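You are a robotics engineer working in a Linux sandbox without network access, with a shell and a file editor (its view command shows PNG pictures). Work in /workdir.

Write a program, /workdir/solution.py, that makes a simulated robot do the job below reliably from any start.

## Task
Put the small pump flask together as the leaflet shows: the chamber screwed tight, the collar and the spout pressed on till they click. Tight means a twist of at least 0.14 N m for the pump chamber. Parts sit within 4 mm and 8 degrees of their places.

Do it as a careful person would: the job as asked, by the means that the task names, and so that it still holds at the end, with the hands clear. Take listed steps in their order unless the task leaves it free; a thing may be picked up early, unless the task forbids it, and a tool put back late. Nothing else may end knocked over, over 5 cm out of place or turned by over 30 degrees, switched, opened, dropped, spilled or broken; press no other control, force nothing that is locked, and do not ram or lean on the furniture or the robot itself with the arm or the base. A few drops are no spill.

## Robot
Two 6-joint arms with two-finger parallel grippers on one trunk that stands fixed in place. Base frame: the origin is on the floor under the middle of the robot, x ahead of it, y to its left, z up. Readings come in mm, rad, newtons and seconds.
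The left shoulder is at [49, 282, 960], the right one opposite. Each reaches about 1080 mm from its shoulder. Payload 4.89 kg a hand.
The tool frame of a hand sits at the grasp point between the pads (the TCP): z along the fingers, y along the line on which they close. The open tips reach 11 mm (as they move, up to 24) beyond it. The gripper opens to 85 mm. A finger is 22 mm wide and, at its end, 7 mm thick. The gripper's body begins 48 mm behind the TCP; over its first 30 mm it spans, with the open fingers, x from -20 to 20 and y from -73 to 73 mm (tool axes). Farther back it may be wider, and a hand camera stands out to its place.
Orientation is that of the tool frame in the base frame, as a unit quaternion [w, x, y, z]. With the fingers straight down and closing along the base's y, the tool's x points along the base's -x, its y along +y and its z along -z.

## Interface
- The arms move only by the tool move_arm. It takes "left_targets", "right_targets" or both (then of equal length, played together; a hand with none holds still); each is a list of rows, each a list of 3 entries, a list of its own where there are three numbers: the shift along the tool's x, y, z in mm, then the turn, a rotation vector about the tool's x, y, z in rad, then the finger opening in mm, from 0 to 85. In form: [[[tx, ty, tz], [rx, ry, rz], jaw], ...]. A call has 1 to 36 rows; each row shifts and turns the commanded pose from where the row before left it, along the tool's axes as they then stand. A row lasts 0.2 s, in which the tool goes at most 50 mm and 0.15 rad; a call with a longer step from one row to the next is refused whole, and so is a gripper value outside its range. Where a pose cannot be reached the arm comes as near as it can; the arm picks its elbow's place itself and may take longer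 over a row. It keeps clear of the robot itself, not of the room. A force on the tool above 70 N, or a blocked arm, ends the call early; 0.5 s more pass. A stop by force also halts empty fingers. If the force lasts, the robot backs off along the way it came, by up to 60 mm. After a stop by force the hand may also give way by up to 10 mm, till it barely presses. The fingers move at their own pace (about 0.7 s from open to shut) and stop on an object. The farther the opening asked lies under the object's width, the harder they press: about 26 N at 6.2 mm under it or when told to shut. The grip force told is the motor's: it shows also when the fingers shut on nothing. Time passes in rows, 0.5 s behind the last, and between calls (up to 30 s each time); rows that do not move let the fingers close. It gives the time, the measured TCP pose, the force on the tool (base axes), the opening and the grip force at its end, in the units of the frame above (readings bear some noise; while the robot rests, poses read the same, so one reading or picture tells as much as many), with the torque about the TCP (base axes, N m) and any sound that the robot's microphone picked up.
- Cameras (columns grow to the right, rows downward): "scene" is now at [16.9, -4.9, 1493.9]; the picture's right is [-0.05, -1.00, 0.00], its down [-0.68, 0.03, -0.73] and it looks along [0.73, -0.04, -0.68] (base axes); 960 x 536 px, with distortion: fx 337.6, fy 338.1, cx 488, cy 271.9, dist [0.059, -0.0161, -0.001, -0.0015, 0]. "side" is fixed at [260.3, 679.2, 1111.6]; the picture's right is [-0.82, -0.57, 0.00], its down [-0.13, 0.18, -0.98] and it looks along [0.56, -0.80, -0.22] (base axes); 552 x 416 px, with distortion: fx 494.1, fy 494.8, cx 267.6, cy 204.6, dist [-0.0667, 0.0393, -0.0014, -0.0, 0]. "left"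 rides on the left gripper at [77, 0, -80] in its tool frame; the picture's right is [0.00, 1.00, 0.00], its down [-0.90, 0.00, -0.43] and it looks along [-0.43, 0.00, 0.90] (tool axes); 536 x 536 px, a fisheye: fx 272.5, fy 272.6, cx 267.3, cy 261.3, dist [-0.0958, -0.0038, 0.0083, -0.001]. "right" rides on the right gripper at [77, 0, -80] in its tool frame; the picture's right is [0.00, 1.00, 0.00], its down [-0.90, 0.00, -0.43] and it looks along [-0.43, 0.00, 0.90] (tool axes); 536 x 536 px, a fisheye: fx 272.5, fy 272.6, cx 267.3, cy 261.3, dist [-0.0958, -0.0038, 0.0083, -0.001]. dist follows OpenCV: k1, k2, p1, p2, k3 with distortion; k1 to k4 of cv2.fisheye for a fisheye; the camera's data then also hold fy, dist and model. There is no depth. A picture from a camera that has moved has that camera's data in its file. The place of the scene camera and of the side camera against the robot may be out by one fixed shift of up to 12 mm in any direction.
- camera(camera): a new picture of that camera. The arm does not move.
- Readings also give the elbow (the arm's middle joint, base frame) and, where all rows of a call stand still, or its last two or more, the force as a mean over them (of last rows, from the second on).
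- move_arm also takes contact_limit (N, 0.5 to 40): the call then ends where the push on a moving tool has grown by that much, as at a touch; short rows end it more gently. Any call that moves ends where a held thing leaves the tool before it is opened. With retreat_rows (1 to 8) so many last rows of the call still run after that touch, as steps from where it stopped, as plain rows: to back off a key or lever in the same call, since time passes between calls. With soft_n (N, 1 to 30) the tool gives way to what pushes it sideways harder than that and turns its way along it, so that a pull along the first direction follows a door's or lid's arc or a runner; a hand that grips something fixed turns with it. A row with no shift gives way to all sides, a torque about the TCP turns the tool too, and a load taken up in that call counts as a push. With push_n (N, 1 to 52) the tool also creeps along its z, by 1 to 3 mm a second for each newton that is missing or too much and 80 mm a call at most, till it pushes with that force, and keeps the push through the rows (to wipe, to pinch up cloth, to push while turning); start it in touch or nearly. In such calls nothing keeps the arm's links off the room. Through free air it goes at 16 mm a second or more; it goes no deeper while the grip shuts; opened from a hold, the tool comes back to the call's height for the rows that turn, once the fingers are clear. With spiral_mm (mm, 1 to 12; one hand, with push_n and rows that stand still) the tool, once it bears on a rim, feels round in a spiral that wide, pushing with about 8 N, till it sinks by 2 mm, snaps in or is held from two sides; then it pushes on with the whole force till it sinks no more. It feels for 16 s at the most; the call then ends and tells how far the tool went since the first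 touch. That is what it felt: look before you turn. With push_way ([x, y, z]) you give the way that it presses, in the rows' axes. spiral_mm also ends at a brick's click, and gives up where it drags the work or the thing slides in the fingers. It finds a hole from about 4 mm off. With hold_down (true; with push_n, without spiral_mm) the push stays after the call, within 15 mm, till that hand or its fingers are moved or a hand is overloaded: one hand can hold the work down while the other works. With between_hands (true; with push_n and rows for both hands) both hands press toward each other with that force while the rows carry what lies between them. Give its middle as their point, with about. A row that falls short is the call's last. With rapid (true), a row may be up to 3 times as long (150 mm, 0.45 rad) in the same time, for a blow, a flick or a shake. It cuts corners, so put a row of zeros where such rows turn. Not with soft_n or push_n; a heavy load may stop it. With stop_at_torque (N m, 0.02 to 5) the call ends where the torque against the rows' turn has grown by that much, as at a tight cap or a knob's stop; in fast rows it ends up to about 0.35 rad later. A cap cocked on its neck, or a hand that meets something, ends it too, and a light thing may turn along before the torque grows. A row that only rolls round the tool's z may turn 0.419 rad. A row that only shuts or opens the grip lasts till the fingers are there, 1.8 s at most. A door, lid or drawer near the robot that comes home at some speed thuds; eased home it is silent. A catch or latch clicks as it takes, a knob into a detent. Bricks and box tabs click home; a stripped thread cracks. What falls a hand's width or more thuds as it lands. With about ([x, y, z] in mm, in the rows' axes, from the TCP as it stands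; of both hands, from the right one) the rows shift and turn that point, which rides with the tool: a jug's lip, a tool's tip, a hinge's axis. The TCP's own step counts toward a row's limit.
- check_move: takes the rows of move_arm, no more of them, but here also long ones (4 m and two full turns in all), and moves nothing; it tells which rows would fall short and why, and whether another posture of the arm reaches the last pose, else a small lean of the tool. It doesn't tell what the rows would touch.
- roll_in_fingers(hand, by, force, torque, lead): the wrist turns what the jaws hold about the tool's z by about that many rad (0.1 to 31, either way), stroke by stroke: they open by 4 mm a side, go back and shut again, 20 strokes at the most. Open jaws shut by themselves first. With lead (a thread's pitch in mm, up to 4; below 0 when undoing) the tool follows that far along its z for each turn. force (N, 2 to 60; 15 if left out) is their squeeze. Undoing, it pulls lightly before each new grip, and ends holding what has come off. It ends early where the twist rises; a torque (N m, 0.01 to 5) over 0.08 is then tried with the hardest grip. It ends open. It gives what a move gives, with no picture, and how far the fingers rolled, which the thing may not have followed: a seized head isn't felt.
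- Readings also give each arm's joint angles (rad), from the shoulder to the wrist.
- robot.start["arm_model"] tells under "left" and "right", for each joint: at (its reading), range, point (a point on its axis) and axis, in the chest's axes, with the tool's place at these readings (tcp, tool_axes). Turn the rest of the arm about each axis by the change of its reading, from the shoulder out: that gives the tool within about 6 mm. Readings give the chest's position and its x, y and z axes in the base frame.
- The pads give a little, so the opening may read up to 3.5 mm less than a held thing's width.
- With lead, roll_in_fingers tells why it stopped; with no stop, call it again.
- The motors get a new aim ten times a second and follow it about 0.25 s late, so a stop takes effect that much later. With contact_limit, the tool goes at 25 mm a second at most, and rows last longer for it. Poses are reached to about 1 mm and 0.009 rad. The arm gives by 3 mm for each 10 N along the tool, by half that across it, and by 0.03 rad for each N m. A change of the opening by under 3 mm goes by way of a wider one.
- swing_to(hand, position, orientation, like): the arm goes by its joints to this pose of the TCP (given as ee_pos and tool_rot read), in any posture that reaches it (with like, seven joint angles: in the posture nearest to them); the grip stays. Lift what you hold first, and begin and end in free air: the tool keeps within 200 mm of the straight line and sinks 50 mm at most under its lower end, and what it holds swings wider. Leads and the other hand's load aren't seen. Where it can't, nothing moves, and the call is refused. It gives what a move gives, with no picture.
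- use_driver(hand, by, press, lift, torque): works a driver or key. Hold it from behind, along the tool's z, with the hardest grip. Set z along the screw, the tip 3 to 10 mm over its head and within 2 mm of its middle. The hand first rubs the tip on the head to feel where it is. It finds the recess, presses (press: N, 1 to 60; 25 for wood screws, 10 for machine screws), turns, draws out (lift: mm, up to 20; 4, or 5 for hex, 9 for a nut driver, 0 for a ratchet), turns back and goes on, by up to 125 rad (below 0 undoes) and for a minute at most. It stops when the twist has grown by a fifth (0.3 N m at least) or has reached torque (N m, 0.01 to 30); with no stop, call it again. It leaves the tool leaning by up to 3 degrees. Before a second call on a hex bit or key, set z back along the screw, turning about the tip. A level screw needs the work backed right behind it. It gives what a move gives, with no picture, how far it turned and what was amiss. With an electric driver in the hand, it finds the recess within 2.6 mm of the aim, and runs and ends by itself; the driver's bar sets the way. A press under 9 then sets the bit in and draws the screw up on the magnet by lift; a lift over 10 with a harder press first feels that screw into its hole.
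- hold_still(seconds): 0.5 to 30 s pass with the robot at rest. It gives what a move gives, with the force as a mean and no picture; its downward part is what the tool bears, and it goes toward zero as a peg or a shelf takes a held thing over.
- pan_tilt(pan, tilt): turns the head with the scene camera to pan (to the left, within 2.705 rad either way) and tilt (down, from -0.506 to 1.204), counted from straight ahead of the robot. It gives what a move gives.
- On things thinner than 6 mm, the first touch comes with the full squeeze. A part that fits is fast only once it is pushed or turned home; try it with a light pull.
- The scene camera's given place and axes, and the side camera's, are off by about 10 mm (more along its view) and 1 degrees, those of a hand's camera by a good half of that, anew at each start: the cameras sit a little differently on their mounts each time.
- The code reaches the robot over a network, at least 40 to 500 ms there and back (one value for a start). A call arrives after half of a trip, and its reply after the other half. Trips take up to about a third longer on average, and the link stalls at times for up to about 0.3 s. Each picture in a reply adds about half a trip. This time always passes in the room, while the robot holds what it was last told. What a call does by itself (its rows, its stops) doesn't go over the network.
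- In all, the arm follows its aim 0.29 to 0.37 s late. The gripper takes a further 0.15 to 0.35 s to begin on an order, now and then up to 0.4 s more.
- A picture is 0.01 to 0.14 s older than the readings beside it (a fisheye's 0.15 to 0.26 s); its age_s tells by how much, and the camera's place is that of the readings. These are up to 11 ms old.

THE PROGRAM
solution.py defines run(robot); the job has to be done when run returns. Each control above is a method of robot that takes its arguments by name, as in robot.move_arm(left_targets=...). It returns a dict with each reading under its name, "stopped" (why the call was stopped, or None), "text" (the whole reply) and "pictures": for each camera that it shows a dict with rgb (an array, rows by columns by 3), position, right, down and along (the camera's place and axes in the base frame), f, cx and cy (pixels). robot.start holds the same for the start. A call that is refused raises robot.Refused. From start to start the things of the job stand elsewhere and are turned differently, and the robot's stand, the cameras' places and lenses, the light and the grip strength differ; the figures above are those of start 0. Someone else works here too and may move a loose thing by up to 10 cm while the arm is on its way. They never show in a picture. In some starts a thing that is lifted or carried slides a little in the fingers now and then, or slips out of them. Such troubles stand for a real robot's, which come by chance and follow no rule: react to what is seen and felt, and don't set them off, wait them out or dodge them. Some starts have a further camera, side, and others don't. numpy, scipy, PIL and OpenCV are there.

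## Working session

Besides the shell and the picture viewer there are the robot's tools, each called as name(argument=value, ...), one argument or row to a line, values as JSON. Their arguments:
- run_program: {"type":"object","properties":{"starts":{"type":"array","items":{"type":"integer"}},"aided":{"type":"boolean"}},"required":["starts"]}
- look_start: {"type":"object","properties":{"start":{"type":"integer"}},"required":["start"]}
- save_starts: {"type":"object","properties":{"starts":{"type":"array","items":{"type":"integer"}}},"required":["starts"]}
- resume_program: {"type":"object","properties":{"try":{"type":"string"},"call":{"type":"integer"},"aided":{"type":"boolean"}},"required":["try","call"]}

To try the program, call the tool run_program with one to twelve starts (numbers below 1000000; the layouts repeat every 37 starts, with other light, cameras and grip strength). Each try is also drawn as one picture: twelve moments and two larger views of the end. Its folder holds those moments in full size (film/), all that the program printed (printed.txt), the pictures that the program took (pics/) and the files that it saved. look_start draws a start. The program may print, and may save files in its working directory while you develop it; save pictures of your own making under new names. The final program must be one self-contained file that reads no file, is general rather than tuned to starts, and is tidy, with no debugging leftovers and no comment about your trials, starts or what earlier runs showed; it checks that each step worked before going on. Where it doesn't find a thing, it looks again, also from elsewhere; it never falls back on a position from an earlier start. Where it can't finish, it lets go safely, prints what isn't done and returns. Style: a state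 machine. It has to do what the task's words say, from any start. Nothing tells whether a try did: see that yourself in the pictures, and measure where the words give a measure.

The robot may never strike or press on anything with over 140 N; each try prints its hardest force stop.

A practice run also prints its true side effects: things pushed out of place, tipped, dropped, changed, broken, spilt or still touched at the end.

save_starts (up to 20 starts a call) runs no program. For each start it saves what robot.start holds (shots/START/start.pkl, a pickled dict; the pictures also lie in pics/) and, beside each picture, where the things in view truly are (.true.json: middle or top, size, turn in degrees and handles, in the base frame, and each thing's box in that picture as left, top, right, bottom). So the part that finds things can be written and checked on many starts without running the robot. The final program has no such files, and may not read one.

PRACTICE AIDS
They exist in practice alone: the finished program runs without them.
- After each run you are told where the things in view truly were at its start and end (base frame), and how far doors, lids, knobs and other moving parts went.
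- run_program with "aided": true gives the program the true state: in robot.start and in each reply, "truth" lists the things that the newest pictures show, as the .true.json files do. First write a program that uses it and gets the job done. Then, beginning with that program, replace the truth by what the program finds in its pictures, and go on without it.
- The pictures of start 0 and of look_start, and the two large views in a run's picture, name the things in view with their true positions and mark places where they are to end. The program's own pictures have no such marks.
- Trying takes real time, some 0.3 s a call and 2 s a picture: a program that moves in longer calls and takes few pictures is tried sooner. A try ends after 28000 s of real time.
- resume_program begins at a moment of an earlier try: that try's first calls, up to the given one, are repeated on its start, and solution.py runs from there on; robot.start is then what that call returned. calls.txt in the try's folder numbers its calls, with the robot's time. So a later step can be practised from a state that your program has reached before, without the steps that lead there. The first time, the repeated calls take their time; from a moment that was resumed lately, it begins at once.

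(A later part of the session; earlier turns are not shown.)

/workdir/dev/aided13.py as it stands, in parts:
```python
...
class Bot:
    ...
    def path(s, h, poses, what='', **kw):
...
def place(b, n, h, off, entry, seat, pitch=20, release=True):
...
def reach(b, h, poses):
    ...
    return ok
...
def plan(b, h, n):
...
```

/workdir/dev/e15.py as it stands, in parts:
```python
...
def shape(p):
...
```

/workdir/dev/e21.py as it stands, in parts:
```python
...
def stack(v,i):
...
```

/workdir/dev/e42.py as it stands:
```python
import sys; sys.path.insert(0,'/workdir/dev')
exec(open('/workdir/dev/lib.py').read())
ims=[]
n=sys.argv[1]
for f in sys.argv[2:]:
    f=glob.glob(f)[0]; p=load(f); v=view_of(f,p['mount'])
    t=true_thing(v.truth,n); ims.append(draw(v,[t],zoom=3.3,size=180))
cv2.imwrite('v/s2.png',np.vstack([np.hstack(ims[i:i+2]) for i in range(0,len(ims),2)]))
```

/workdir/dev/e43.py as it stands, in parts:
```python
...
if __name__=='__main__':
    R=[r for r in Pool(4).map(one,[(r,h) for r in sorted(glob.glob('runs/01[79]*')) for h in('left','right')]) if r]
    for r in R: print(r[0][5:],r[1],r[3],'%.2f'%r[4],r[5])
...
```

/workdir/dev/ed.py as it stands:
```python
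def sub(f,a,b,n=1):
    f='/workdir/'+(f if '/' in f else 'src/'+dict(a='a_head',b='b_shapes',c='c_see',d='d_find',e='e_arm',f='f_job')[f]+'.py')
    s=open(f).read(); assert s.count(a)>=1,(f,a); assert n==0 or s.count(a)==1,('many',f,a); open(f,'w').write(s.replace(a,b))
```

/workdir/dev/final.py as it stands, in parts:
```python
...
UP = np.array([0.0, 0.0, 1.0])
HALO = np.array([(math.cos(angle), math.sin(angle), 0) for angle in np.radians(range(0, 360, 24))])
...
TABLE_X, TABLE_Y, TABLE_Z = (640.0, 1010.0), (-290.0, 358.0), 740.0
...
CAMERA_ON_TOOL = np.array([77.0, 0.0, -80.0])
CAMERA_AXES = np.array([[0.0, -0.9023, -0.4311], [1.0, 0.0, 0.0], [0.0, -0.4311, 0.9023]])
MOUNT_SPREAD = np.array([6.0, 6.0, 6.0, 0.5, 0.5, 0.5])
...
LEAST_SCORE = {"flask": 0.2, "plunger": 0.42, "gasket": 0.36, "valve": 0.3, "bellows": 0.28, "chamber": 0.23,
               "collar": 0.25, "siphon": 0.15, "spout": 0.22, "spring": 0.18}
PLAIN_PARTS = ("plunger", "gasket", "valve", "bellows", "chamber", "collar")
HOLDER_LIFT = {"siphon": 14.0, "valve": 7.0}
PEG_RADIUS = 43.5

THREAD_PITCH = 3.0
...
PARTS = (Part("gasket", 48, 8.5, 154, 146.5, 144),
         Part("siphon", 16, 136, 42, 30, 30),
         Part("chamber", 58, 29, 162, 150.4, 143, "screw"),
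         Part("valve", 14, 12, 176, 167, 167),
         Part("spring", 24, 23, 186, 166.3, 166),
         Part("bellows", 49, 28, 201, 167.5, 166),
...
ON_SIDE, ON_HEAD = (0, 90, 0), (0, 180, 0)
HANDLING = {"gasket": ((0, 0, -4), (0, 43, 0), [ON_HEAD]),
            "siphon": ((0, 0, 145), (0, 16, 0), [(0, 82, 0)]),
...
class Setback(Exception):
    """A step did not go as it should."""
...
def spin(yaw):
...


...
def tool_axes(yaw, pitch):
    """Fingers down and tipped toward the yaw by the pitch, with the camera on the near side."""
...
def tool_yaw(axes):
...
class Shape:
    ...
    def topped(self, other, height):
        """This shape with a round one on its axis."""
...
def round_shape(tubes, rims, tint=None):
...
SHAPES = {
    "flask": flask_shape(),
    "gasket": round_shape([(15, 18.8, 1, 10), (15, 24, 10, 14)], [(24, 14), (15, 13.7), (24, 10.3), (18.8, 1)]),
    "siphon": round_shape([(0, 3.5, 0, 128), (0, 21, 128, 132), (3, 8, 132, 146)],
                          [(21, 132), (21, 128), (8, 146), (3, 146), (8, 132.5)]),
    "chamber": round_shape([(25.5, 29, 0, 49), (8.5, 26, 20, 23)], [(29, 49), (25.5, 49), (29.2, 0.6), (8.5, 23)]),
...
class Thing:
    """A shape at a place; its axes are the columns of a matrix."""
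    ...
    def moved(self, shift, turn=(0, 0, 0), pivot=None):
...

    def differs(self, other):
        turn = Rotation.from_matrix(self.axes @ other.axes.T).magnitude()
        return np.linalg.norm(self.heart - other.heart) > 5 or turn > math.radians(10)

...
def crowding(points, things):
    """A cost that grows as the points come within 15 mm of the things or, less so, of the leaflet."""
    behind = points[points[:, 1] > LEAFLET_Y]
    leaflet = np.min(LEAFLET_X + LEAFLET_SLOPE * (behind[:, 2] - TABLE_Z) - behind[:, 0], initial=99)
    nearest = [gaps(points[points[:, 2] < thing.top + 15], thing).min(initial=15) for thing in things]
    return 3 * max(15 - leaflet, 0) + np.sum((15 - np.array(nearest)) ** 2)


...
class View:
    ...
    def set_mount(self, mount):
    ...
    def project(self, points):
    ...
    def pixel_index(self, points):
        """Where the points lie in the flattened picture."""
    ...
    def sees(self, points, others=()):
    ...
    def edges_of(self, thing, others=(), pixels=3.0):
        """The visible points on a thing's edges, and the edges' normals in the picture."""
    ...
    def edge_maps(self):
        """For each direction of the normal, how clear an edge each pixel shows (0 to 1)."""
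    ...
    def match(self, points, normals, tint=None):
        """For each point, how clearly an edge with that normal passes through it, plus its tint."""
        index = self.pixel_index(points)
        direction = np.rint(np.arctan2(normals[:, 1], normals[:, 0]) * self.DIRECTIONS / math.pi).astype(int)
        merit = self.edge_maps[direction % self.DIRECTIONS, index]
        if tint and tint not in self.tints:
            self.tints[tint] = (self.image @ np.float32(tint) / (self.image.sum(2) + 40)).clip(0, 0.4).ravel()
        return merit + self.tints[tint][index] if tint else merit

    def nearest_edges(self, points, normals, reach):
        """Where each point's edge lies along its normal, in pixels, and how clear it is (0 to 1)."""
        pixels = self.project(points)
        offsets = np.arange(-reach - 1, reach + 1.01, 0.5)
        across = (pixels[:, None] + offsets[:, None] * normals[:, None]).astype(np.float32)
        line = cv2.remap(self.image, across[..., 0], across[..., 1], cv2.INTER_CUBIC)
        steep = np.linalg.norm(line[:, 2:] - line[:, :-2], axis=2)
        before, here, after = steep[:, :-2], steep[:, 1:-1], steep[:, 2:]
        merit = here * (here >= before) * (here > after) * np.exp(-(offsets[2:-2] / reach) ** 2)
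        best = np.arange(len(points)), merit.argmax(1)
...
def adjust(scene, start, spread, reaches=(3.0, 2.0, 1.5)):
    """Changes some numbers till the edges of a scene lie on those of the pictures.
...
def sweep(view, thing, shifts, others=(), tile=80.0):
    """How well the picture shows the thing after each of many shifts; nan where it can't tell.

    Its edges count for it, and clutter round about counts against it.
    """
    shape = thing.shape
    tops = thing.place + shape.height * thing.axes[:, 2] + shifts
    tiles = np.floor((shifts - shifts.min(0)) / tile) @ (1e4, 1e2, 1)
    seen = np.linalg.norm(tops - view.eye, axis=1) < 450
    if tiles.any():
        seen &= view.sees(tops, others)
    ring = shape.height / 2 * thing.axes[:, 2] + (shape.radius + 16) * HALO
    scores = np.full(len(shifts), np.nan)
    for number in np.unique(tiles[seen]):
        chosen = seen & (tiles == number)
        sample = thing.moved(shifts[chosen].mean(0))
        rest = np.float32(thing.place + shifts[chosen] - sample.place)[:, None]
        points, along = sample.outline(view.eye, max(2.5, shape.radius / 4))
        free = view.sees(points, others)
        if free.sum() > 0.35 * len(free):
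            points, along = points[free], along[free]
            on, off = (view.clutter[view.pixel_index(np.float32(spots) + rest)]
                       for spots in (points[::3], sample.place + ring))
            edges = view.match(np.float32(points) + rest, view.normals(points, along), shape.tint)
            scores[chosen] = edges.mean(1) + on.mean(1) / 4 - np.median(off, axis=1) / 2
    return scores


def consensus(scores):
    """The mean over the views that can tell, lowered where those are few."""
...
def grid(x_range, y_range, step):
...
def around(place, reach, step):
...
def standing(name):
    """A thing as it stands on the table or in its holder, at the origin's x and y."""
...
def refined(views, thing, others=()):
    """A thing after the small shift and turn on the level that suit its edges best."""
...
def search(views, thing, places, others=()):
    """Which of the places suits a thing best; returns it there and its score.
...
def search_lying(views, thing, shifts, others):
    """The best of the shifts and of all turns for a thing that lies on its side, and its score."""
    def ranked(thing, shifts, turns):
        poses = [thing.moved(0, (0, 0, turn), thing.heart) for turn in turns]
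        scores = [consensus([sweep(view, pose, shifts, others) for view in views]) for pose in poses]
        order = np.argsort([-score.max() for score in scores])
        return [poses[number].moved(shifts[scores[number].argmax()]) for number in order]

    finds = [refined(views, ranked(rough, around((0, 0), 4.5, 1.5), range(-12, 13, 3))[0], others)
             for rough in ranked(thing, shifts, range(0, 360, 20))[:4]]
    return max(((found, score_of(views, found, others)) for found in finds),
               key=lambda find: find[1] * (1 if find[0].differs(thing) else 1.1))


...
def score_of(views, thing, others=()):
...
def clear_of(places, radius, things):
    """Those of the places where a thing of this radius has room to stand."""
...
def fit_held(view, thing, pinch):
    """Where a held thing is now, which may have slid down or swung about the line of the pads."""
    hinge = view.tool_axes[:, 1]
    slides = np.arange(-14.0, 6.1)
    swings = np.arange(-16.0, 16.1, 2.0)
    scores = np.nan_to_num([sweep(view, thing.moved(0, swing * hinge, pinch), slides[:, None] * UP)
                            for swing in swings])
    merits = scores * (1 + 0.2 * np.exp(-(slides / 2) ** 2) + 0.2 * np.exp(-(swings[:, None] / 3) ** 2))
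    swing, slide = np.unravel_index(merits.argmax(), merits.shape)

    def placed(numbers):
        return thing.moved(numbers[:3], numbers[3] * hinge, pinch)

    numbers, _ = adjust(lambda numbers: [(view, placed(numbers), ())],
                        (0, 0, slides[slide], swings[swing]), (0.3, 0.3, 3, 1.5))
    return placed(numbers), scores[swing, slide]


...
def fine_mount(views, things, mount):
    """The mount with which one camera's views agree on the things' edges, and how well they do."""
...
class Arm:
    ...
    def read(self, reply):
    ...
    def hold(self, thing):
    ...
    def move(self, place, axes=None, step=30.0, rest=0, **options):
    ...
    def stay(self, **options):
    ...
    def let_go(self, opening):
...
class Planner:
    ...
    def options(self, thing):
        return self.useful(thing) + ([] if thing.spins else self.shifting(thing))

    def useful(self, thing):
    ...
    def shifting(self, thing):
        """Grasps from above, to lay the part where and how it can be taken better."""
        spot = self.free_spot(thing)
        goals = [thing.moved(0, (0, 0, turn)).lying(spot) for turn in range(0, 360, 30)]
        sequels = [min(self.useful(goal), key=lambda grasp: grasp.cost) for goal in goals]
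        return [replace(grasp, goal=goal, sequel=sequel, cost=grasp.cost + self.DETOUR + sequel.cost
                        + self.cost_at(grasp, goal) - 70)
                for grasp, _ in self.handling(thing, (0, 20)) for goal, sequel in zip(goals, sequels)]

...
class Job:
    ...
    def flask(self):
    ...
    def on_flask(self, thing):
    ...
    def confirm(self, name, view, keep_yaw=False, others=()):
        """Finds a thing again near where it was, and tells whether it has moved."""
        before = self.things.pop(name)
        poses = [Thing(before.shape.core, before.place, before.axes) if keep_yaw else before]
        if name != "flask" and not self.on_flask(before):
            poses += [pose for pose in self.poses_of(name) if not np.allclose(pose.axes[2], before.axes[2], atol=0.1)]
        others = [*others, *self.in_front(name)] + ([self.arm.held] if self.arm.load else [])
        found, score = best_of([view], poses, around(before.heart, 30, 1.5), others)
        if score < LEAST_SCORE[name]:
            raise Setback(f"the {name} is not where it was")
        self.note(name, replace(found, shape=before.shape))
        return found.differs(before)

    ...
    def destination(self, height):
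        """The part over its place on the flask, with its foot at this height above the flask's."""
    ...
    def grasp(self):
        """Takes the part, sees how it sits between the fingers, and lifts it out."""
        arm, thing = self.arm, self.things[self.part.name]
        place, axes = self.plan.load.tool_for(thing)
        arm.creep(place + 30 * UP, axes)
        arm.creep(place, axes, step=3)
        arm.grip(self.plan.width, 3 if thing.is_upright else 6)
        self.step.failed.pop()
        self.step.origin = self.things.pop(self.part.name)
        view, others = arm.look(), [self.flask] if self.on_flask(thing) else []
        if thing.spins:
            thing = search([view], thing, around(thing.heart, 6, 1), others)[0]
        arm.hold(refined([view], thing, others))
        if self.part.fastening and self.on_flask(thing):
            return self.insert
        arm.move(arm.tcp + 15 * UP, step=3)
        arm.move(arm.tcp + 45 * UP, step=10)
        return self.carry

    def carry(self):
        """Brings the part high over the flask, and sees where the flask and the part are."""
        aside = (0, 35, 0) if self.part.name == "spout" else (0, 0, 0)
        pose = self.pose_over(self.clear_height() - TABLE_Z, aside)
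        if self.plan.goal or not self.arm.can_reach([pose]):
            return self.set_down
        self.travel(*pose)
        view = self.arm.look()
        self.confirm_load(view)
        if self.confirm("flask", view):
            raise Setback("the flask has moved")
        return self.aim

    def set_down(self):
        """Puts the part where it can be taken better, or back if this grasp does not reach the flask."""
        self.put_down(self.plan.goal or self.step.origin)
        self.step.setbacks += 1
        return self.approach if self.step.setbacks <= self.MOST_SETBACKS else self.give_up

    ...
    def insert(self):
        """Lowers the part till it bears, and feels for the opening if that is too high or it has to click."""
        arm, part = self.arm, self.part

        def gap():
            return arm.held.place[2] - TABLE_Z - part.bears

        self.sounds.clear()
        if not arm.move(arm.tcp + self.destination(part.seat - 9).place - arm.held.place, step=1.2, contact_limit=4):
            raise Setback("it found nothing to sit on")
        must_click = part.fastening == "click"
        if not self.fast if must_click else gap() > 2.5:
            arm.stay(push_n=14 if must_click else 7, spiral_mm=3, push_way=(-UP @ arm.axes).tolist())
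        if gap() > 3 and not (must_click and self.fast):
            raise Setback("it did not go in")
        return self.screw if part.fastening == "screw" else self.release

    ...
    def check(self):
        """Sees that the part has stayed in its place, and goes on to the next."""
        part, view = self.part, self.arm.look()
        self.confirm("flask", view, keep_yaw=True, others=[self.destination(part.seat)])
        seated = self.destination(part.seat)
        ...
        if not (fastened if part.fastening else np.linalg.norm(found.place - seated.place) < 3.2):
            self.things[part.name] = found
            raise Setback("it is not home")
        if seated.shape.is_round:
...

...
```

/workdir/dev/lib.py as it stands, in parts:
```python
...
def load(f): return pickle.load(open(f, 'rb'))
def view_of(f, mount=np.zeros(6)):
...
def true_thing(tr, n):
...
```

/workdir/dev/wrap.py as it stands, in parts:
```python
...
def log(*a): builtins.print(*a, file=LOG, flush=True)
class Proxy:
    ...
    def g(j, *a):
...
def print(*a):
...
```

```bash
cd /workdir && export OMP_NUM_THREADS=1 && cat > dev/sv.py <<'E'
import sys; sys.path.insert(0,'/workdir/dev')
exec(open('/workdir/dev/lib.py').read())
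import re
def surveys(pats=('017','019')):
    for run in sorted(sum([glob.glob(f'/workdir/runs/{p}*') for p in pats],[])):
        yield run
def views_of(run,first=1):
    l=[l for l in open(run+'/log.txt') if l.startswith('   mounts')][0]
    m=[np.array(list(map(float,x.split()))) for x in re.findall(r'\[([^\]]*)\]',l)]
    fs=[f for f in sorted(glob.glob(run+'/*_survey.pkl')) if int(os.path.basename(f)[:3])>=first][:8]
    V=[view_of(f,m[load(f)['hand']=='left']) for f in fs]
    T={}
    for v in V: T.update(v.truth)
    return V,T
E
cat > dev/e44.py <<'E'
exec(open('/workdir/dev/sv.py').read())
for run in surveys():
    V,T=views_of(run)
    if len(V)<8: continue
    fl=true_thing(T,'flask'); out=[]
    for n in ('siphon','spout','spring'):
        t=true_thing(T,n); f,s=search(V,standing(n),around(t.heart,8,2),[fl])
        out.append('%s %.2f %s'%(n,s,np.array([score_of([v],t,[fl])*9/8 for v in V]) if n=='siphon' else ''))
    print(run[-11:],*out,true_thing(T,'siphon').place[:2])
E
time python dev/e44.py; python dev/e42.py siphon 'runs/019_start13/006*pkl' 'runs/019_start13/007*pkl' 'runs/019_start13/008*pkl' 'runs/019_start16/008*pkl'
```

```text
/017_start0 siphon 0.34 [0.   0.   0.   0.   0.23 0.45 0.21 0.17] spout 0.45  spring 0.29  [855. 241.]
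017_start10 siphon 0.40 [0.   0.   0.   0.   0.41 0.58 0.5  0.49] spout 0.43  spring 0.36  [834. 253.]
017_start11 siphon 0.28 [0.   0.   0.   0.   0.18 0.34 0.28 0.36] spout 0.31  spring 0.26  [848. 259.]
017_start12 siphon 0.31 [0.   0.   0.23 0.   0.32 0.41 0.27 0.61] spout 0.43  spring 0.28  [878. 220.]
017_start13 siphon 0.17 [0.   0.   0.   0.   0.24 0.11 0.21 0.3 ] spout 0.38  spring 0.26  [883. 260.]
017_start14 siphon 0.32 [0.   0.   0.   0.   0.34 0.41 0.4  0.47] spout 0.39  spring 0.31  [876. 227.]
017_start15 siphon 0.24 [0.   0.   0.   0.   0.13 0.09 0.18 0.21] spout 0.27  spring 0.30  [856. 273.]
017_start16 siphon 0.38 [0.   0.   0.   0.   0.42 0.51 0.47 0.46] spout 0.26  spring 0.29  [863. 254.]
017_start17 siphon 0.33 [0.   0.   0.   0.   0.26 0.49 0.35 0.45] spout 0.50  spring 0.33  [847. 259.]
017_start18 siphon 0.25 [0.   0.   0.   0.   0.25 0.21 0.15 0.4 ] spout 0.46  spring 0.28  [876. 250.]
017_start19 siphon 0.36 [0.   0.   0.   0.   0.32 0.47 0.32 0.39] spout 0.45  spring 0.33  [856. 257.]
/017_start9 siphon 0.39 [0.   0.   0.   0.   0.39 0.54 0.51 0.49] spout 0.42  spring 0.26  [832. 247.]
019_start10 siphon 0.38 [0.   0.   0.   0.   0.34 0.56 0.47 0.51] spout 0.42  spring 0.35  [834. 253.]
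019_start12 siphon 0.34 [0.   0.   0.25 0.   0.38 0.47 0.34 0.6 ] spout 0.42  spring 0.27  [878. 220.]
019_start13 siphon 0.19 [0.   0.   0.   0.   0.25 0.13 0.17 0.26] spout 0.36  spring 0.26  [883. 260.]
019_start14 siphon 0.33 [0.   0.   0.   0.   0.36 0.39 0.37 0.5 ] spout 0.40  spring 0.30  [876. 227.]
019_start16 siphon 0.35 [0.   0.   0.   0.   0.34 0.49 0.46 0.46] spout 0.27  spring 0.29  [863. 254.]
019_start18 siphon 0.27 [0.   0.   0.   0.   0.24 0.26 0.19 0.44] spout 0.46  spring 0.28  [876. 250.]
/019_start2 siphon 0.38 [0.   0.   0.   0.   0.37 0.54 0.45 0.57] spout 0.43  spring 0.32  [840. 269.]
/019_start7 siphon 0.34 [0.   0.   0.   0.   0.41 0.51 0.33 0.4 ] spout 0.35  spring 0.28  [895. 232.]
real	1m39.568s
user	1m38.528s
sys	0m0.881s
```

View /workdir/v/s2.png

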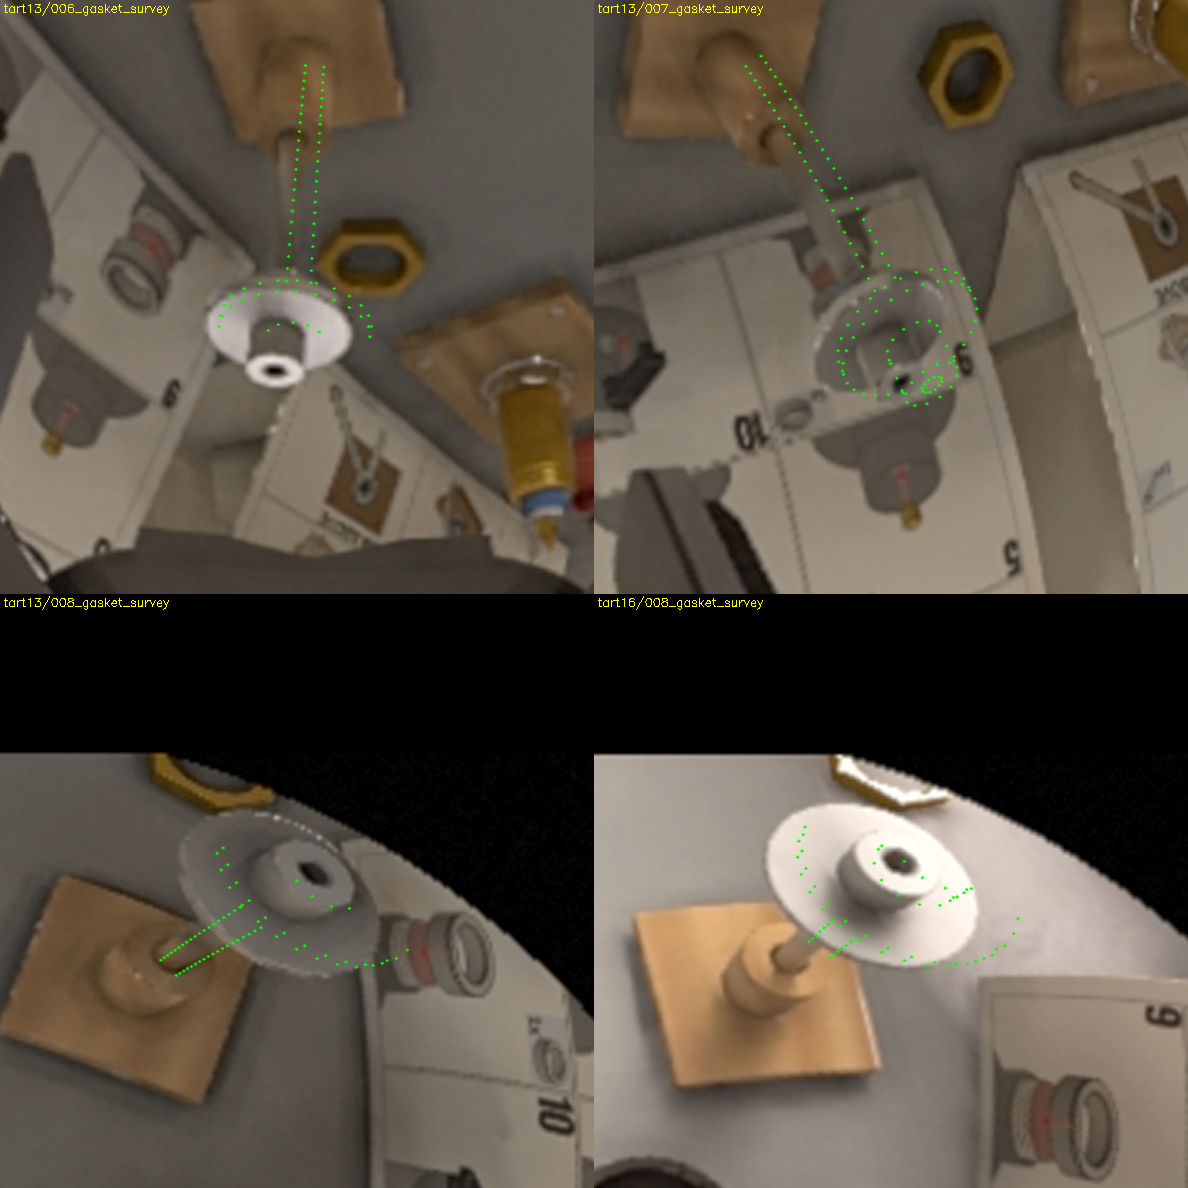

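```bash
cd /workdir && export OMP_NUM_THREADS=1 && cat > dev/e45.py <<'E'
exec(open('/workdir/dev/sv.py').read())
def wooden(views, places):
    ring = places[:, None] + (TABLE_Z + 8) * UP + 22 * HALO
    out=[]
    for view in views:
        pix = view.image.reshape(-1, 3)[view.pixel_index(ring)]
        warmth = ((pix[..., 0] - pix[..., 2]) / (pix.sum(-1) + 40))
        near=view.sees(places + TABLE_Z * UP)&(np.linalg.norm(places+TABLE_Z*UP-view.eye,axis=1)<450)
        out.append(np.where(near, np.median(warmth,1), np.nan))
    return consensus(out)
ims=[]
for run in surveys():
    V,T=views_of(run)
    if len(V)<8: continue
    G=grid(TABLE_X, TABLE_Y, 4); P=G.reshape(-1,3); w=wooden(V,P); t=true_thing(T,'siphon').place
    d=np.linalg.norm((P-t)[:,:2],axis=1)
    print(run[-11:],'at %.2f median %.2f elsewhere %.2f'%(w[d<4].min(),np.median(w),w[d>45].max()),P[d>45][w[d>45].argmax()][:2])
    im=(w.reshape(G.shape[:2])*1000).clip(0,255).astype(np.uint8)[::-1,::-1]; ims.append(im)
cv2.imwrite('v/s2.png',np.vstack([np.hstack(ims[i:i+5]) for i in range(0,20,5)]))
E
time python dev/e45.py
```

```text
/017_start0 at 0.16 median 0.02 elsewhere 0.29 [ 720. -226.]
017_start10 at 0.16 median 0.04 elsewhere 0.29 [ 768. -234.]
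017_start11 at 0.20 median 0.07 elsewhere 0.30 [ 704. -202.]
017_start12 at 0.17 median 0.04 elsewhere 0.31 [ 772. -210.]
017_start13 at 0.18 median 0.04 elsewhere 0.27 [ 768. -246.]
017_start14 at 0.12 median 0.02 elsewhere 0.28 [ 704. -218.]
017_start15 at 0.19 median 0.07 elsewhere 0.26 [ 724. -198.]
017_start16 at 0.15 median 0.06 elsewhere 0.32 [ 712. -206.]
017_start17 at 0.13 median 0.04 elsewhere 0.30 [ 708. -198.]
017_start18 at 0.18 median 0.04 elsewhere 0.30 [ 748. -238.]
017_start19 at 0.17 median 0.05 elsewhere 0.33 [ 744. -234.]
/017_start9 at 0.12 median 0.03 elsewhere 0.27 [ 748. -210.]
019_start10 at 0.17 median 0.04 elsewhere 0.29 [ 768. -238.]
019_start12 at 0.17 median 0.04 elsewhere 0.31 [ 772. -210.]
019_start13 at 0.18 median 0.04 elsewhere 0.27 [ 768. -246.]
019_start14 at 0.11 median 0.02 elsewhere 0.27 [ 700. -222.]
019_start16 at 0.15 median 0.06 elsewhere 0.32 [ 712. -202.]
019_start18 at 0.18 median 0.04 elsewhere 0.30 [ 748. -238.]
/019_start2 at 0.13 median 0.03 elsewhere 0.29 [ 728. -226.]
/019_start7 at 0.11 median 0.04 elsewhere 0.31 [ 768. -210.]
real	0m11.217s
user	0m10.606s
sys	0m0.432s
```

View /workdir/v/s2.png

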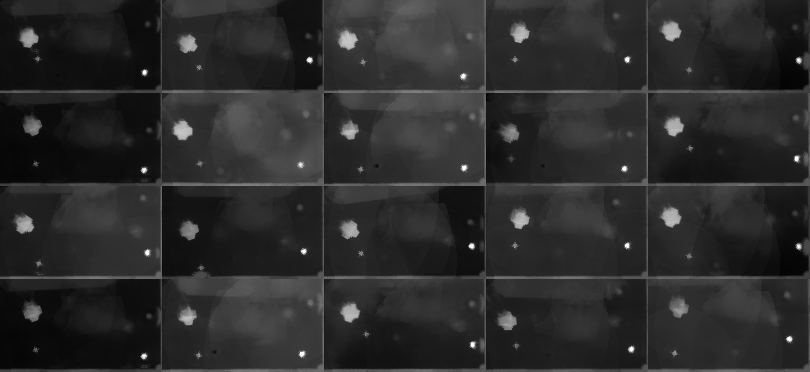

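```bash
cd /workdir && cat > dev/sc.py <<'E'
import re,glob,sys,collections
R=collections.defaultdict(list)
for f in sorted(sum([glob.glob(f'runs/{a}*/log.txt') for a in sys.argv[1:]],[])):
    st=None
    for l in open(f):
        if l.startswith('=='): st=l.split()[1]
        if l.startswith('     seek'):
            a=l.split()
            if 'axis' not in l: R[a[1],st].append(float(a[2]))
for n in 'flask gasket siphon chamber valve spring bellows plunger collar spout'.split():
    print(n,' | '.join('%s %s'%(s,' '.join('%d'%(100*x) for x in sorted(R[n,s])[:5])) for s in('survey','approach','descend','carry','aim','check') if R[n,s]))
E
python dev/sc.py 019; grep -A12 "== insert gasket" runs/019_start16/log.txt | sed -n 1,1p; sed -n '/== approach gasket @44/,/== survey/p' runs/019_start16/log.txt | cut -c1-170 | head -40
```

```text
flask survey 5 6 7 7 7 | carry 19 32 33 33 34 | aim 28 32 33 33 33 | check 28 33 34 34 34
gasket survey 35 35 37 37 37 | approach 41 43 45 52 56 | descend 46 50 51 52 52 | check 33 44 67 71 73
siphon survey 15 15 20 27 30 | approach 12 20 28 31 33 | descend 33 34 35 38 40 | check 47 50 53 55 56
chamber survey 31 32 32 33 37 | approach 44 44 49 52 52 | descend 42 48 53 55 56 | check 45 46 48 49 50
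valve survey 49 51 51 52 52 | approach 59 65 65 68 70 | descend 59 59 61 64 65 | check 75 81 82 84 90
spring survey 25 25 26 26 27 | approach 28 35 35 38 38 | descend 32 37 38 39 42 | check 32 35 37 37 37
bellows survey 42 43 44 45 45 | approach 52 54 54 55 57 | descend 44 48 53 54 56 | check 53 53 54 55 62
plunger survey 66 66 67 69 71 | approach 80 80 82 82 86 | descend 73 77 77 78 80 | check 63 69 71 74 75
collar survey 36 36 38 39 39 | approach 45 46 53 53 55 | descend 42 42 45 47 48 | check 31 34 38 39 41
spout survey 26 27 32 33 33 | approach 51 54 55 56 61 | descend 47 47 50 53 55 | check 40 41 42 45
== insert gasket @38
== approach gasket @44
   plan left [834.3  13.3 912.6] y-43 p20 cost 120
  #46 [136] l 5r  [835.3, 13.7, 959.5] y-43 p20 F [ 0.4 -0.5 -0.4] Tz -0.02 w 56.3  
  #47 pic 015_gasket_approach
     seek gasket 0.45 [837.9   9.2 884. ] y-172 
   -> flask err [0.  0.3 0. ] y0 gasket err [ 3.9 -2.8  2. ] tilt 13 cpu 0
== descend gasket @47
  #48 [138] l 4r contact [833.2, 12.6, 967.9] y-43 p20 F [0.2 0.  0.1] Tz -0.01 w 56.3  
  #49 pic 016_gasket_descend
     seek gasket 0.46 [838.4   9.3 884. ] y-172 
   -> flask err [0.  0.3 0. ] y0 gasket err [ 4.4 -2.7  2. ] tilt 13 cpu 0
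== grasp gasket @49
  #50 [141] l 8r contact [835.2, 13.9, 944.2] y-43 p20 F [ 0.1  0.1 -0. ] Tz 0.0 w 56.3  
  #51 [145] l 13r contact [833.2, 12.3, 911.8] y-43 p20 F [-0.1  0.1  0.1] Tz 0.02 w 56.3  
  #52 [147] l 3r  [833.4, 12.1, 911.9] y-43 p20 F [-0.   1.3  0.1] Tz -0.02 w 48.9  
  #53 pic 017_gasket_grasp
NOTE [147] MOVED flask [836.0, -6.0, 817.0] -82.0 -> [833.0, -2.0, 831.0] -81.0 4
  #54 [149] l 5r  [834.3, 13.6, 927.0] y-43 p20 F [-0.6  0.4 -6.2] Tz 0.02 w 48.9  
NOTE [149] MOVED flask [833.0, -2.0, 831.0] -81.0 -> [832.0, -3.0, 875.0] -81.0 4
  #55 [151] l 5r  [832.9, 12.4, 970.5] y-43 p20 F [ 0.7 -0.4 -5.7] Tz 0.03 w 48.9  
   -> flask err [  5.3  -2.7 -52. ] y-1 tilt 4 gasket err [ 1.7 -1.1  3.6] tilt 17 cpu 0
== carry gasket @55
NOTE [151] MOVED flask [832.0, -3.0, 875.0] -81.0 -> [836.0, -2.0, 867.0] -65.0 4
  #57 [153] l 4r  [832.3, 14.1, 963.0] y-28 p20 F [ 0.3 -0.  -6.3] Tz -0.03 w 48.9  
  #58 pic 018_gasket_carry
     seek flask 0.19 [828.3  12.9 740. ] y-77 
   -> gasket err [2.1 0.4 3. ] tilt 16 cpu 1
NOTE gasket: the flask is not where it was
== recover gasket @58
NOTE [153] MOVED flask [836.0, -2.0, 867.0] -65.0 -> [835.0, -1.0, 911.0] -65.0 4
  #59 [159] l 15r contact [831.3, 14.5, 1007.0] y-28 p20 F [ 0.2  0.4 -5.7] Tz 0.01 w 48.9  
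== survey gasket @59
```

```bash
cd /workdir && export OMP_NUM_THREADS=1 && cat > dev/e46.py <<'E'
import sys; sys.path.insert(0,'/workdir/dev')
exec(open('/workdir/dev/lib.py').read())
NAMES=['flask',*PLAIN_PARTS,'siphon']
def gather(run,hand):
    S=[];V=[];m=None
    for f in sorted(glob.glob(run+'/*.pkl')):
        p=load(f)
        if p['hand']!=hand: continue
        num,part,state=os.path.basename(f)[:-4].split('_')
        if state!='survey': m=p['mount']
        if state=='survey' and int(num)<=8:
            v=view_of(f); V.append(v)
            for n in NAMES:
                if n in v.truth:
                    t=true_thing(v.truth,n)
                    if np.linalg.norm(t.place-v.eye)<400: S.append((v,n,t,[true_thing(v.truth,'flask')] if n!='flask' else []))
        elif state in('descend','grasp','aim','carry') and part in NAMES and part in p['truth'] and p['truth'][part]['tilt']==0:
            v=view_of(f); V.append(v); t=true_thing(v.truth,part); S.append((v,part,t,[]))
            if part=='gasket' and state in('aim','carry') and p['truth']['flask']['tilt']==0: S.append((v,'flask',true_thing(v.truth,'flask'),[t]))
    return (m,V,S) if m is not None and len(V)>8 else None
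G=[g for g in (gather(r,h) for r in sorted(glob.glob('runs/01[79]*')) for h in('left','right')) if g]
M=[g[0].copy() for g in G]
for it in range(4):
    for k,(m,V,S) in enumerate(G):
        def scene(x):
            for v in V: v.set_mount(x)
            return [(v,t,o) for v,n,t,o in S]
        M[k],ag=adjust(scene,M[k],MOUNT_SPREAD,(3,2,1.5))
    print('bias',np.mean([M[k]-G[k][0] for k in range(len(G))],0))
    for n in NAMES:
        sh=SHAPES[n]; new=[]
        for r,z,x in sh.rims:
            if x: new.append((r,z,x)); continue
            def scene(d): return [(v,Thing(Shape([],[(r,z,0)]),t.place,t.axes),[t,*o]) for _,V,S in G for v,nn,t,o in S if nn==n]
            A=[];b=[];W=[]
            for v,t,o in scene(0):
                P,N=v.edges_of(t,o)
                if len(P)<3: continue
                e,c=v.nearest_edges(P,N,2.0); f=lambda P:(v.project(P)*N).sum(1)
                rad=(P-t.place)*(1,1,0)/r; A.append(np.stack([f(P+.01*rad)-f(P),f(P+.01*UP)-f(P)],1)/.01); b.append(e-f(P)); W.append(c**2)
            A,b,W=map(np.concatenate,(A,b,W)); d=np.zeros(2)
            for _ in range(8):
                w=W/(1+((b-A@d)/0.9)**2)**2; d=np.linalg.solve(A.T@(w[:,None]*A)+np.eye(2)*20,A.T@(w*b))
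            new.append((round(r+d[0],2),round(z+d[1],2),0))
        sh.rims[:]=new
        if it in(0,3): print(n,[(float(r),float(z)) for r,z,x in new if not x],flush=True)
E
time python dev/e46.py
```

```text
bias [-0.09 -0.5   0.79 -0.03 -0.    0.04]
flask [(55.86, 1.58), (54.83, 17.08), (55.07, 120.66), (52.07, 139.96), (24.61, 154.03), (18.85, 153.57)]
plunger [(17.82, 24.26), (23.69, 7.52), (23.83, 4.09), (19.9, 7.27)]
gasket [(23.89, 13.96), (14.9, 13.71), (23.79, 10.62), (18.66, 1.29)]
valve [(6.71, 18.75), (6.69, 9.37)]
bellows [(22.04, 40.15), (13.93, 40.05), (24.54, 2.96)]
chamber [(29.0, 49.02), (25.35, 48.74), (29.14, 0.97), (8.5, 22.84)]
collar [(28.94, 22.09), (20.41, 21.53), (29.04, 0.58)]
siphon [(20.84, 132.06), (20.8, 128.06), (7.83, 146.25), (3.07, 146.23), (7.87, 132.7)]
bias [-0.07 -0.47  0.94 -0.02 -0.01  0.05]
bias [-0.08 -0.44  0.99 -0.01 -0.01  0.05]
bias [-0.1  -0.42  1.02 -0.01 -0.    0.05]
flask [(55.88, 1.92), (54.58, 16.68), (54.74, 120.19), (52.02, 139.92), (24.68, 154.05), (18.81, 153.45)]
plunger [(17.78, 24.18), (23.67, 7.38), (23.76, 4.02), (19.77, 6.94)]
gasket [(23.84, 14.0), (14.86, 13.73), (23.64, 10.6), (18.6, 1.42)]
valve [(6.73, 18.62), (6.5, 9.18)]
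bellows [(21.96, 40.15), (13.9, 40.05), (24.5, 2.97)]
chamber [(28.94, 49.0), (25.28, 48.66), (29.12, 1.17), (8.53, 22.67)]
collar [(28.8, 22.14), (20.34, 21.5), (28.97, 0.66)]
siphon [(20.77, 132.08), (20.47, 127.74), (7.79, 146.27), (3.12, 146.26), (7.89, 132.74)]
real	1m36.553s
user	1m27.731s
sys	0m5.759s
```

```bash
cd /workdir && export OMP_NUM_THREADS=1 && cp -r src src_v19 && cat > dev/e47.py <<'E'
exec(open('/workdir/dev/sv.py').read())
import collections
R=collections.defaultdict(list)
for run in surveys():
    V,T=views_of(run)
    if len(V)<8: continue
    things={n:true_thing(T,n).moved((.5,-.4,0)) for n in ['flask',*PLAIN_PARTS]}
    M={}
    for h in('left','right'):
        W=[v for v in V if v.hand==h]; a=W[0].tool_axes@CAMERA_AXES
        m=np.concatenate([(W[0].eye-W[0].tcp-W[0].tool_axes@CAMERA_ON_TOOL)@a,Rotation.from_matrix(a.T@W[0].axes).as_rotvec(degrees=True)])
        M[h],ag=fine_mount(W,things,m); R['dm',''].append(np.r_[M[h]-m])
    for f in sorted(glob.glob(run+'/*.pkl')):
        num,part,state=os.path.basename(f)[:-4].split('_')
        if state not in('grasp','aim'): continue
        p=load(f)
        if part not in p['truth'] or p['truth'][part]['tilt']>0: continue
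        v=view_of(f,M[p['hand']]); t=true_thing(v.truth,part); rot=spin(tool_yaw(v.tool_axes))
        if state=='grasp' and t.place[2]<760:
            R[part,state].append((refined([v],t).place-t.place)@rot)
        if state=='aim':
            fl=true_thing(v.truth,'flask'); sh=SHAPES['flask']
            for q in PARTS:
                if q.name==part: break
                sh=sh.topped(SHAPES[q.name],q.seat)
            g=refined([v],Thing(sh.core,fl.place),[t]); R[part,'flask'].append((g.place-fl.place)@rot)
print(np.mean(R['dm',''],0))
for q in PARTS:
    print(q.name,*['%s %s +- %s'%(s,np.mean(R[q.name,s],0)[:2],np.std(R[q.name,s],0)[:2]) for s in('grasp','flask') if R[q.name,s]])
E
python dev/e47.py > v/before.txt &
cp -r src /tmp/src_old; sleep 5
PYTHONPATH=dev python - <<'E'
from ed import sub
sub('b','[(56, 1), (55.2, 17), (55.3, 121), (52.3, 140), (24.5, 154), (19, 154)]','[(55.9, 1.9), (54.6, 16.7), (54.7, 120.2), (52, 139.9), (24.7, 154), (18.8, 153.5)]')
sub('b','''round_shape([(15, 18.8, 1, 10), (15, 24, 10, 14)], [(24, 14), (15, 13.7), (24, 10.3), (18.8, 1)]),''','''round_shape([(15, 18.6, 1, 10), (15, 23.8, 10, 14)],
                          [(23.8, 14), (14.9, 13.7), (23.6, 10.6), (18.6, 1.4)]),''')
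sub('b','[(21, 132), (21, 128), (8, 146), (3, 146), (8, 132.5)]','[(20.8, 132.1), (20.5, 127.8), (7.8, 146.3), (3.1, 146.3), (7.9, 132.7)]')
sub('b','''(8.5, 26, 20, 23)], [(29, 49), (25.5, 49), (29.2, 0.6), (8.5, 23)]),''','''(8.5, 26, 20, 23)],
                           [(28.9, 49), (25.3, 48.7), (29.1, 1.2), (8.5, 22.7)]),''')
sub('b','[(6.8, 19), (6.8, 9.5)]','[(6.7, 18.6), (6.5, 9.2)]')
sub('b','[(22.2, 40.2), (14, 40), (24.5, 3)]','[(22, 40.2), (13.9, 40), (24.5, 3)]')
sub('b','[(17.8, 24.4), (23.8, 7.8), (23.9, 4.2), (20, 7.5)]','[(17.8, 24.2), (23.7, 7.4), (23.8, 4), (19.8, 7)]')
sub('b','[(29, 22), (20.6, 21.6), (29.2, 0.4)]','[(28.8, 22.1), (20.3, 21.5), (29, 0.7)]')
E
python dev/e47.py > v/after.txt; wait; cat v/before.txt v/after.txt
```

```text
[ 0.01 -0.03  0.01  0.    0.01 -0.01]
gasket grasp [ 1.32 -0.04] +- [0.87 0.32] flask [ 0.22 -0.15] +- [0.35 0.37]
siphon grasp [ 0.96 -0.17] +- [0.51 0.44] flask [0.37 0.47] +- [0.12 0.44]
chamber grasp [0.84 0.02] +- [0.45 0.39] flask [0.2  0.18] +- [0.42 0.41]
valve grasp [0.52 0.03] +- [0.76 0.44] flask [0.14 0.31] +- [0.38 0.46]
spring grasp [-0.04  0.13] +- [0.41 0.32] flask [0.68 0.1 ] +- [0.29 0.44]
bellows grasp [1.   0.32] +- [0.45 0.36] flask [0.56 0.39] +- [0.4  0.44]
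plunger grasp [0.59 0.03] +- [0.35 0.2 ] flask [0.35 0.42] +- [0.22 0.18]
collar grasp [1.15 0.23] +- [0.32 0.27] flask [0.18 0.38] +- [0.29 0.31]
spout grasp [0.14 0.04] +- [0.55 0.44] flask [0.44 0.32] +- [0.56 0.38]
[ 0.01 -0.39  0.93 -0.01  0.01 -0.02]
gasket grasp [ 0.38 -0.02] +- [0.5  0.34] flask [ 0.02 -0.21] +- [0.36 0.39]
siphon grasp [ 0.21 -0.07] +- [0.53 0.45] flask [0.17 0.36] +- [0.16 0.46]
chamber grasp [-0.03  0.05] +- [0.43 0.4 ] flask [0.01 0.11] +- [0.46 0.44]
valve grasp [0.06 0.12] +- [0.56 0.48] flask [-0.01  0.27] +- [0.25 0.47]
spring grasp [-0.14  0.05] +- [0.52 0.33] flask [0.42 0.05] +- [0.29 0.38]
bellows grasp [0.12 0.32] +- [0.33 0.39] flask [0.37 0.35] +- [0.42 0.44]
plunger grasp [0.24 0.11] +- [0.36 0.21] flask [0.13 0.41] +- [0.24 0.24]
collar grasp [0.2  0.25] +- [0.32 0.29] flask [-0.03  0.35] +- [0.3  0.29]
spout grasp [-0.25  0.44] +- [0.66 0.48] flask [0.02 0.29] +- [0.46 0.35]
```

```bash
cd /workdir && export OMP_NUM_THREADS=1 && PYTHONPATH=dev python - <<'E'
from ed import sub
# --- siphon's stand
sub('a','"collar": 0.25, "siphon": 0.15,','"collar": 0.25, "siphon": 0.22,')
sub('a','PEG_RADIUS = 43.5\n','WOOD_TINT = (1, 0, -1)\nPEG_RADIUS = 43.5\n')
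sub('a','"gasket": ((0, 0, -4), (0, 43, 0)','"gasket": ((0, 0, -4), (0, 44, 0)')
sub('c','''        merit = self.edge_maps[direction % self.DIRECTIONS, index]
        if tint and tint not in self.tints:
            self.tints[tint] = (self.image @ np.float32(tint) / (self.image.sum(2) + 40)).clip(0, 0.4).ravel()
        return merit + self.tints[tint][index] if tint else merit
''','''        merit = self.edge_maps[direction % self.DIRECTIONS, index]
        return merit + self.tinted(tint)[index].clip(0, 0.4) if tint else merit

    def tinted(self, tint):
        if tint not in self.tints:
            self.tints[tint] = (self.image @ np.float32(tint) / (self.image.sum(2) + 40)).ravel()
        return self.tints[tint]

    def wood_round(self, places):
        """How clearly each place lies in the middle of a wooden stand (0 to 1)."""
        inside, outside = (np.median(self.tinted(WOOD_TINT)[self.pixel_index(places[:, None] + radius * HALO)], axis=1)
                           for radius in (22, 55))
        return (10 * (inside - outside)).clip(0, 1)
''')
sub('c','''    Its edges count for it, and clutter round about counts against it.
''','''    Its edges count for it, and clutter round about counts against it. The pale siphon counts
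    double over its stand.
''')
sub('c','''np.median(off, axis=1) / 2
    return scores''','''np.median(off, axis=1) / 2
    if shape is SHAPES["siphon"] and thing.is_upright and thing.place[2] < TABLE_Z + 20:
        scores[seen] *= 1 + view.wood_round(thing.place + shifts[seen])
    return scores''')
sub('d','around((0, 0), 4.5, 1.5), range(-12, 13, 3))[0], others)','nudges, range(-12, 13, 3))[0], others)')
sub('d','''    finds = [refined(views, ranked(rough''','''    nudges = around((0, 0), 4.5, 1.5).reshape(-1, 3)
    finds = [refined(views, ranked(rough''')
# --- held fit
sub('d','''    slides = np.arange(-14.0, 6.1)
    swings = np.arange(-16.0, 16.1, 2.0)
''','''    slides = np.arange(-20.0, 5.1)
    swings = np.arange(-24.0, 24.1, 2.0)
''')
sub('b','''    def differs(self, other):
        turn = Rotation.from_matrix(self.axes @ other.axes.T).magnitude()
        return np.linalg.norm(self.heart - other.heart) > 5 or''','''    def differs(self, other, distance=5):
        turn = Rotation.from_matrix(self.axes @ other.axes.T).magnitude()
        return np.linalg.norm(self.heart - other.heart) > distance or''')
sub('b','''    return 3 * max(15 - leaflet, 0) + np.sum((15 - np.array(nearest)) ** 2)''','''    return 3 * max(15 - leaflet, 0) + sum((15 - gap) ** 2 + 40 * max(4 - gap, 0) for gap in nearest)''')
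sub('e','''        return self.useful(thing) + ([] if thing.spins else self.shifting(thing))''','''        return self.useful(thing) + ([] if thing.spins and thing.is_upright else self.shifting(thing))''')
sub('e','''for turn in range(0, 360, 30)]
        sequels''','''for turn in range(0, 360, 90 if thing.spins else 30)]
        sequels''')
# --- job
sub('f','''around(before.heart, 30, 1.5), others)''','''around(before.heart, 55 if name == "spout" else 30, 1.5), others)''')
sub('f','''3 if thing.is_upright else 6)''','''3 if thing.is_upright else 8)''')
sub('f','''        arm.hold(refined([view], thing, others))
        if self.part.fastening and self.on_flask(thing):
            return self.insert
        arm.move(arm.tcp + 15 * UP, step=3)
        arm.move(arm.tcp + 45 * UP, step=10)
''','''        arm.hold(refined([view], thing, others))
        self.plan.load = arm.load
        if self.part.fastening and self.on_flask(thing):
            return self.insert
        arm.move(arm.tcp + 15 * UP, step=3, rest=2)
        if arm.force[2] < -3:
            arm.move(place, step=2)
            arm.let_go(arm.opening + 9)
            raise Setback("something heavy comes up with it")
        arm.move(arm.tcp + 45 * UP, step=10)
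''')
sub('f','''            raise Setback("the flask has moved")
        return self.aim
''','''            raise Setback("the flask has moved")
        slid = self.arm.load.differs(self.plan.load, 8) and self.part.name not in HOLDER_LIFT
        return self.set_down if slid and not self.on_flask(self.step.origin) else self.aim
''')
sub('f','''or back if this grasp does not reach the flask."""''','''or back if it sits badly or the flask is out of reach."""''')
sub('f','''        must_click = part.fastening == "click"
        if not self.fast if must_click else gap() > 2.5:
            arm.stay(push_n=14 if must_click else 7, spiral_mm=3, push_way=(-UP @ arm.axes).tolist())
''','''        must_click = part.fastening == "click"
        for push in [{"push_n": 14, "spiral_mm": 3}] if must_click else [{"push_n": 4}, {"push_n": 6, "spiral_mm": 3}]:
            if not self.fast if must_click else gap() > 2.5:
                arm.stay(push_way=(-UP @ arm.axes).tolist(), **push)
''')
sub('f','''            self.things[part.name] = found
            raise Setback("it is not home")''','''            self.things[part.name] = self.destination(part.bears + 1.5)
            raise Setback("it is not home")''')
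E
cat > dev/e48.py <<'E'
exec(open('/workdir/dev/sv.py').read())
for run in ['runs/019_start13','runs/017_start15','runs/017_start18','runs/019_start7']:
    V,T=views_of(run); fl=true_thing(T,'flask'); t=true_thing(T,'siphon'); G=clear_of(grid(TABLE_X,TABLE_Y,2.7),20,[fl])
    f,s=search(V,standing('siphon'),G,[fl]); g,s2=search(V,standing('siphon'),G[np.linalg.norm((G-t.place)[:,:2],axis=1)>40],[fl])
    print(run,f.place-t.place,'%.2f'%s,'false %.2f'%s2,g.place)
for n in ('060','061','062'):
    f=glob.glob(f'runs/019_start2/{n}*.pkl')[0]; p=load(f); v=view_of(f,p['mount']); t=Thing(SHAPES['spout'],*p['held'])
    g,s=fit_held(v,t,v.tcp+18*v.tool_axes[:,2]); print(g.place-t.place,g.axes[:,2],s,p['truth']['spout']['foot_top_z'],g.place)
E
python dev/e48.py
```

```text
runs/019_start13 [-0.2   0.89  0.  ] 0.16 false 0.15 [788.48   1.63 754.  ]
runs/017_start15 [2.83 0.09 0.  ] 0.15 false 0.11 [893.06 -57.35 754.  ]
runs/017_start18 [0.63 1.37 0.  ] 0.24 false 0.16 [646.58  -5.61 754.  ]
runs/019_start7 [1.1  0.06 0.  ] 0.29 false 0.16 [644.23   2.23 754.  ]
[-0.93 -0.2  14.01] [0.05 0.02 1.  ] 0.4035186767578125 [985.0, 1012.0] [ 778.8   -34.03 1016.87]
[-0.03 -0.   -1.54] [0.01 0.01 1.  ] 0.4591066241264343 [968.0, 1007.0] [ 780.48  -36.3  1006.79]
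[-0.04 -0.01 -1.66] [0.01 0.   1.  ] 0.39853042364120483 [963.0, 1010.0] [ 780.03  -34.55 1005.22]Traceback (most recent call last):
  File "<stdin>", line 24, in <module>
  File "/workdir/dev/ed.py", line 3, in sub
    s=open(f).read(); assert s.count(a)>=1,(f,a); assert n==0 or s.count(a)==1,('many',f,a); open(f,'w').write(s.replace(a,b))
                             ^^^^^^^^^^^^^
AssertionError: ('/workdir/src/c_see.py', '    Its edges count for it, and clutter round about counts against it.\n')
```

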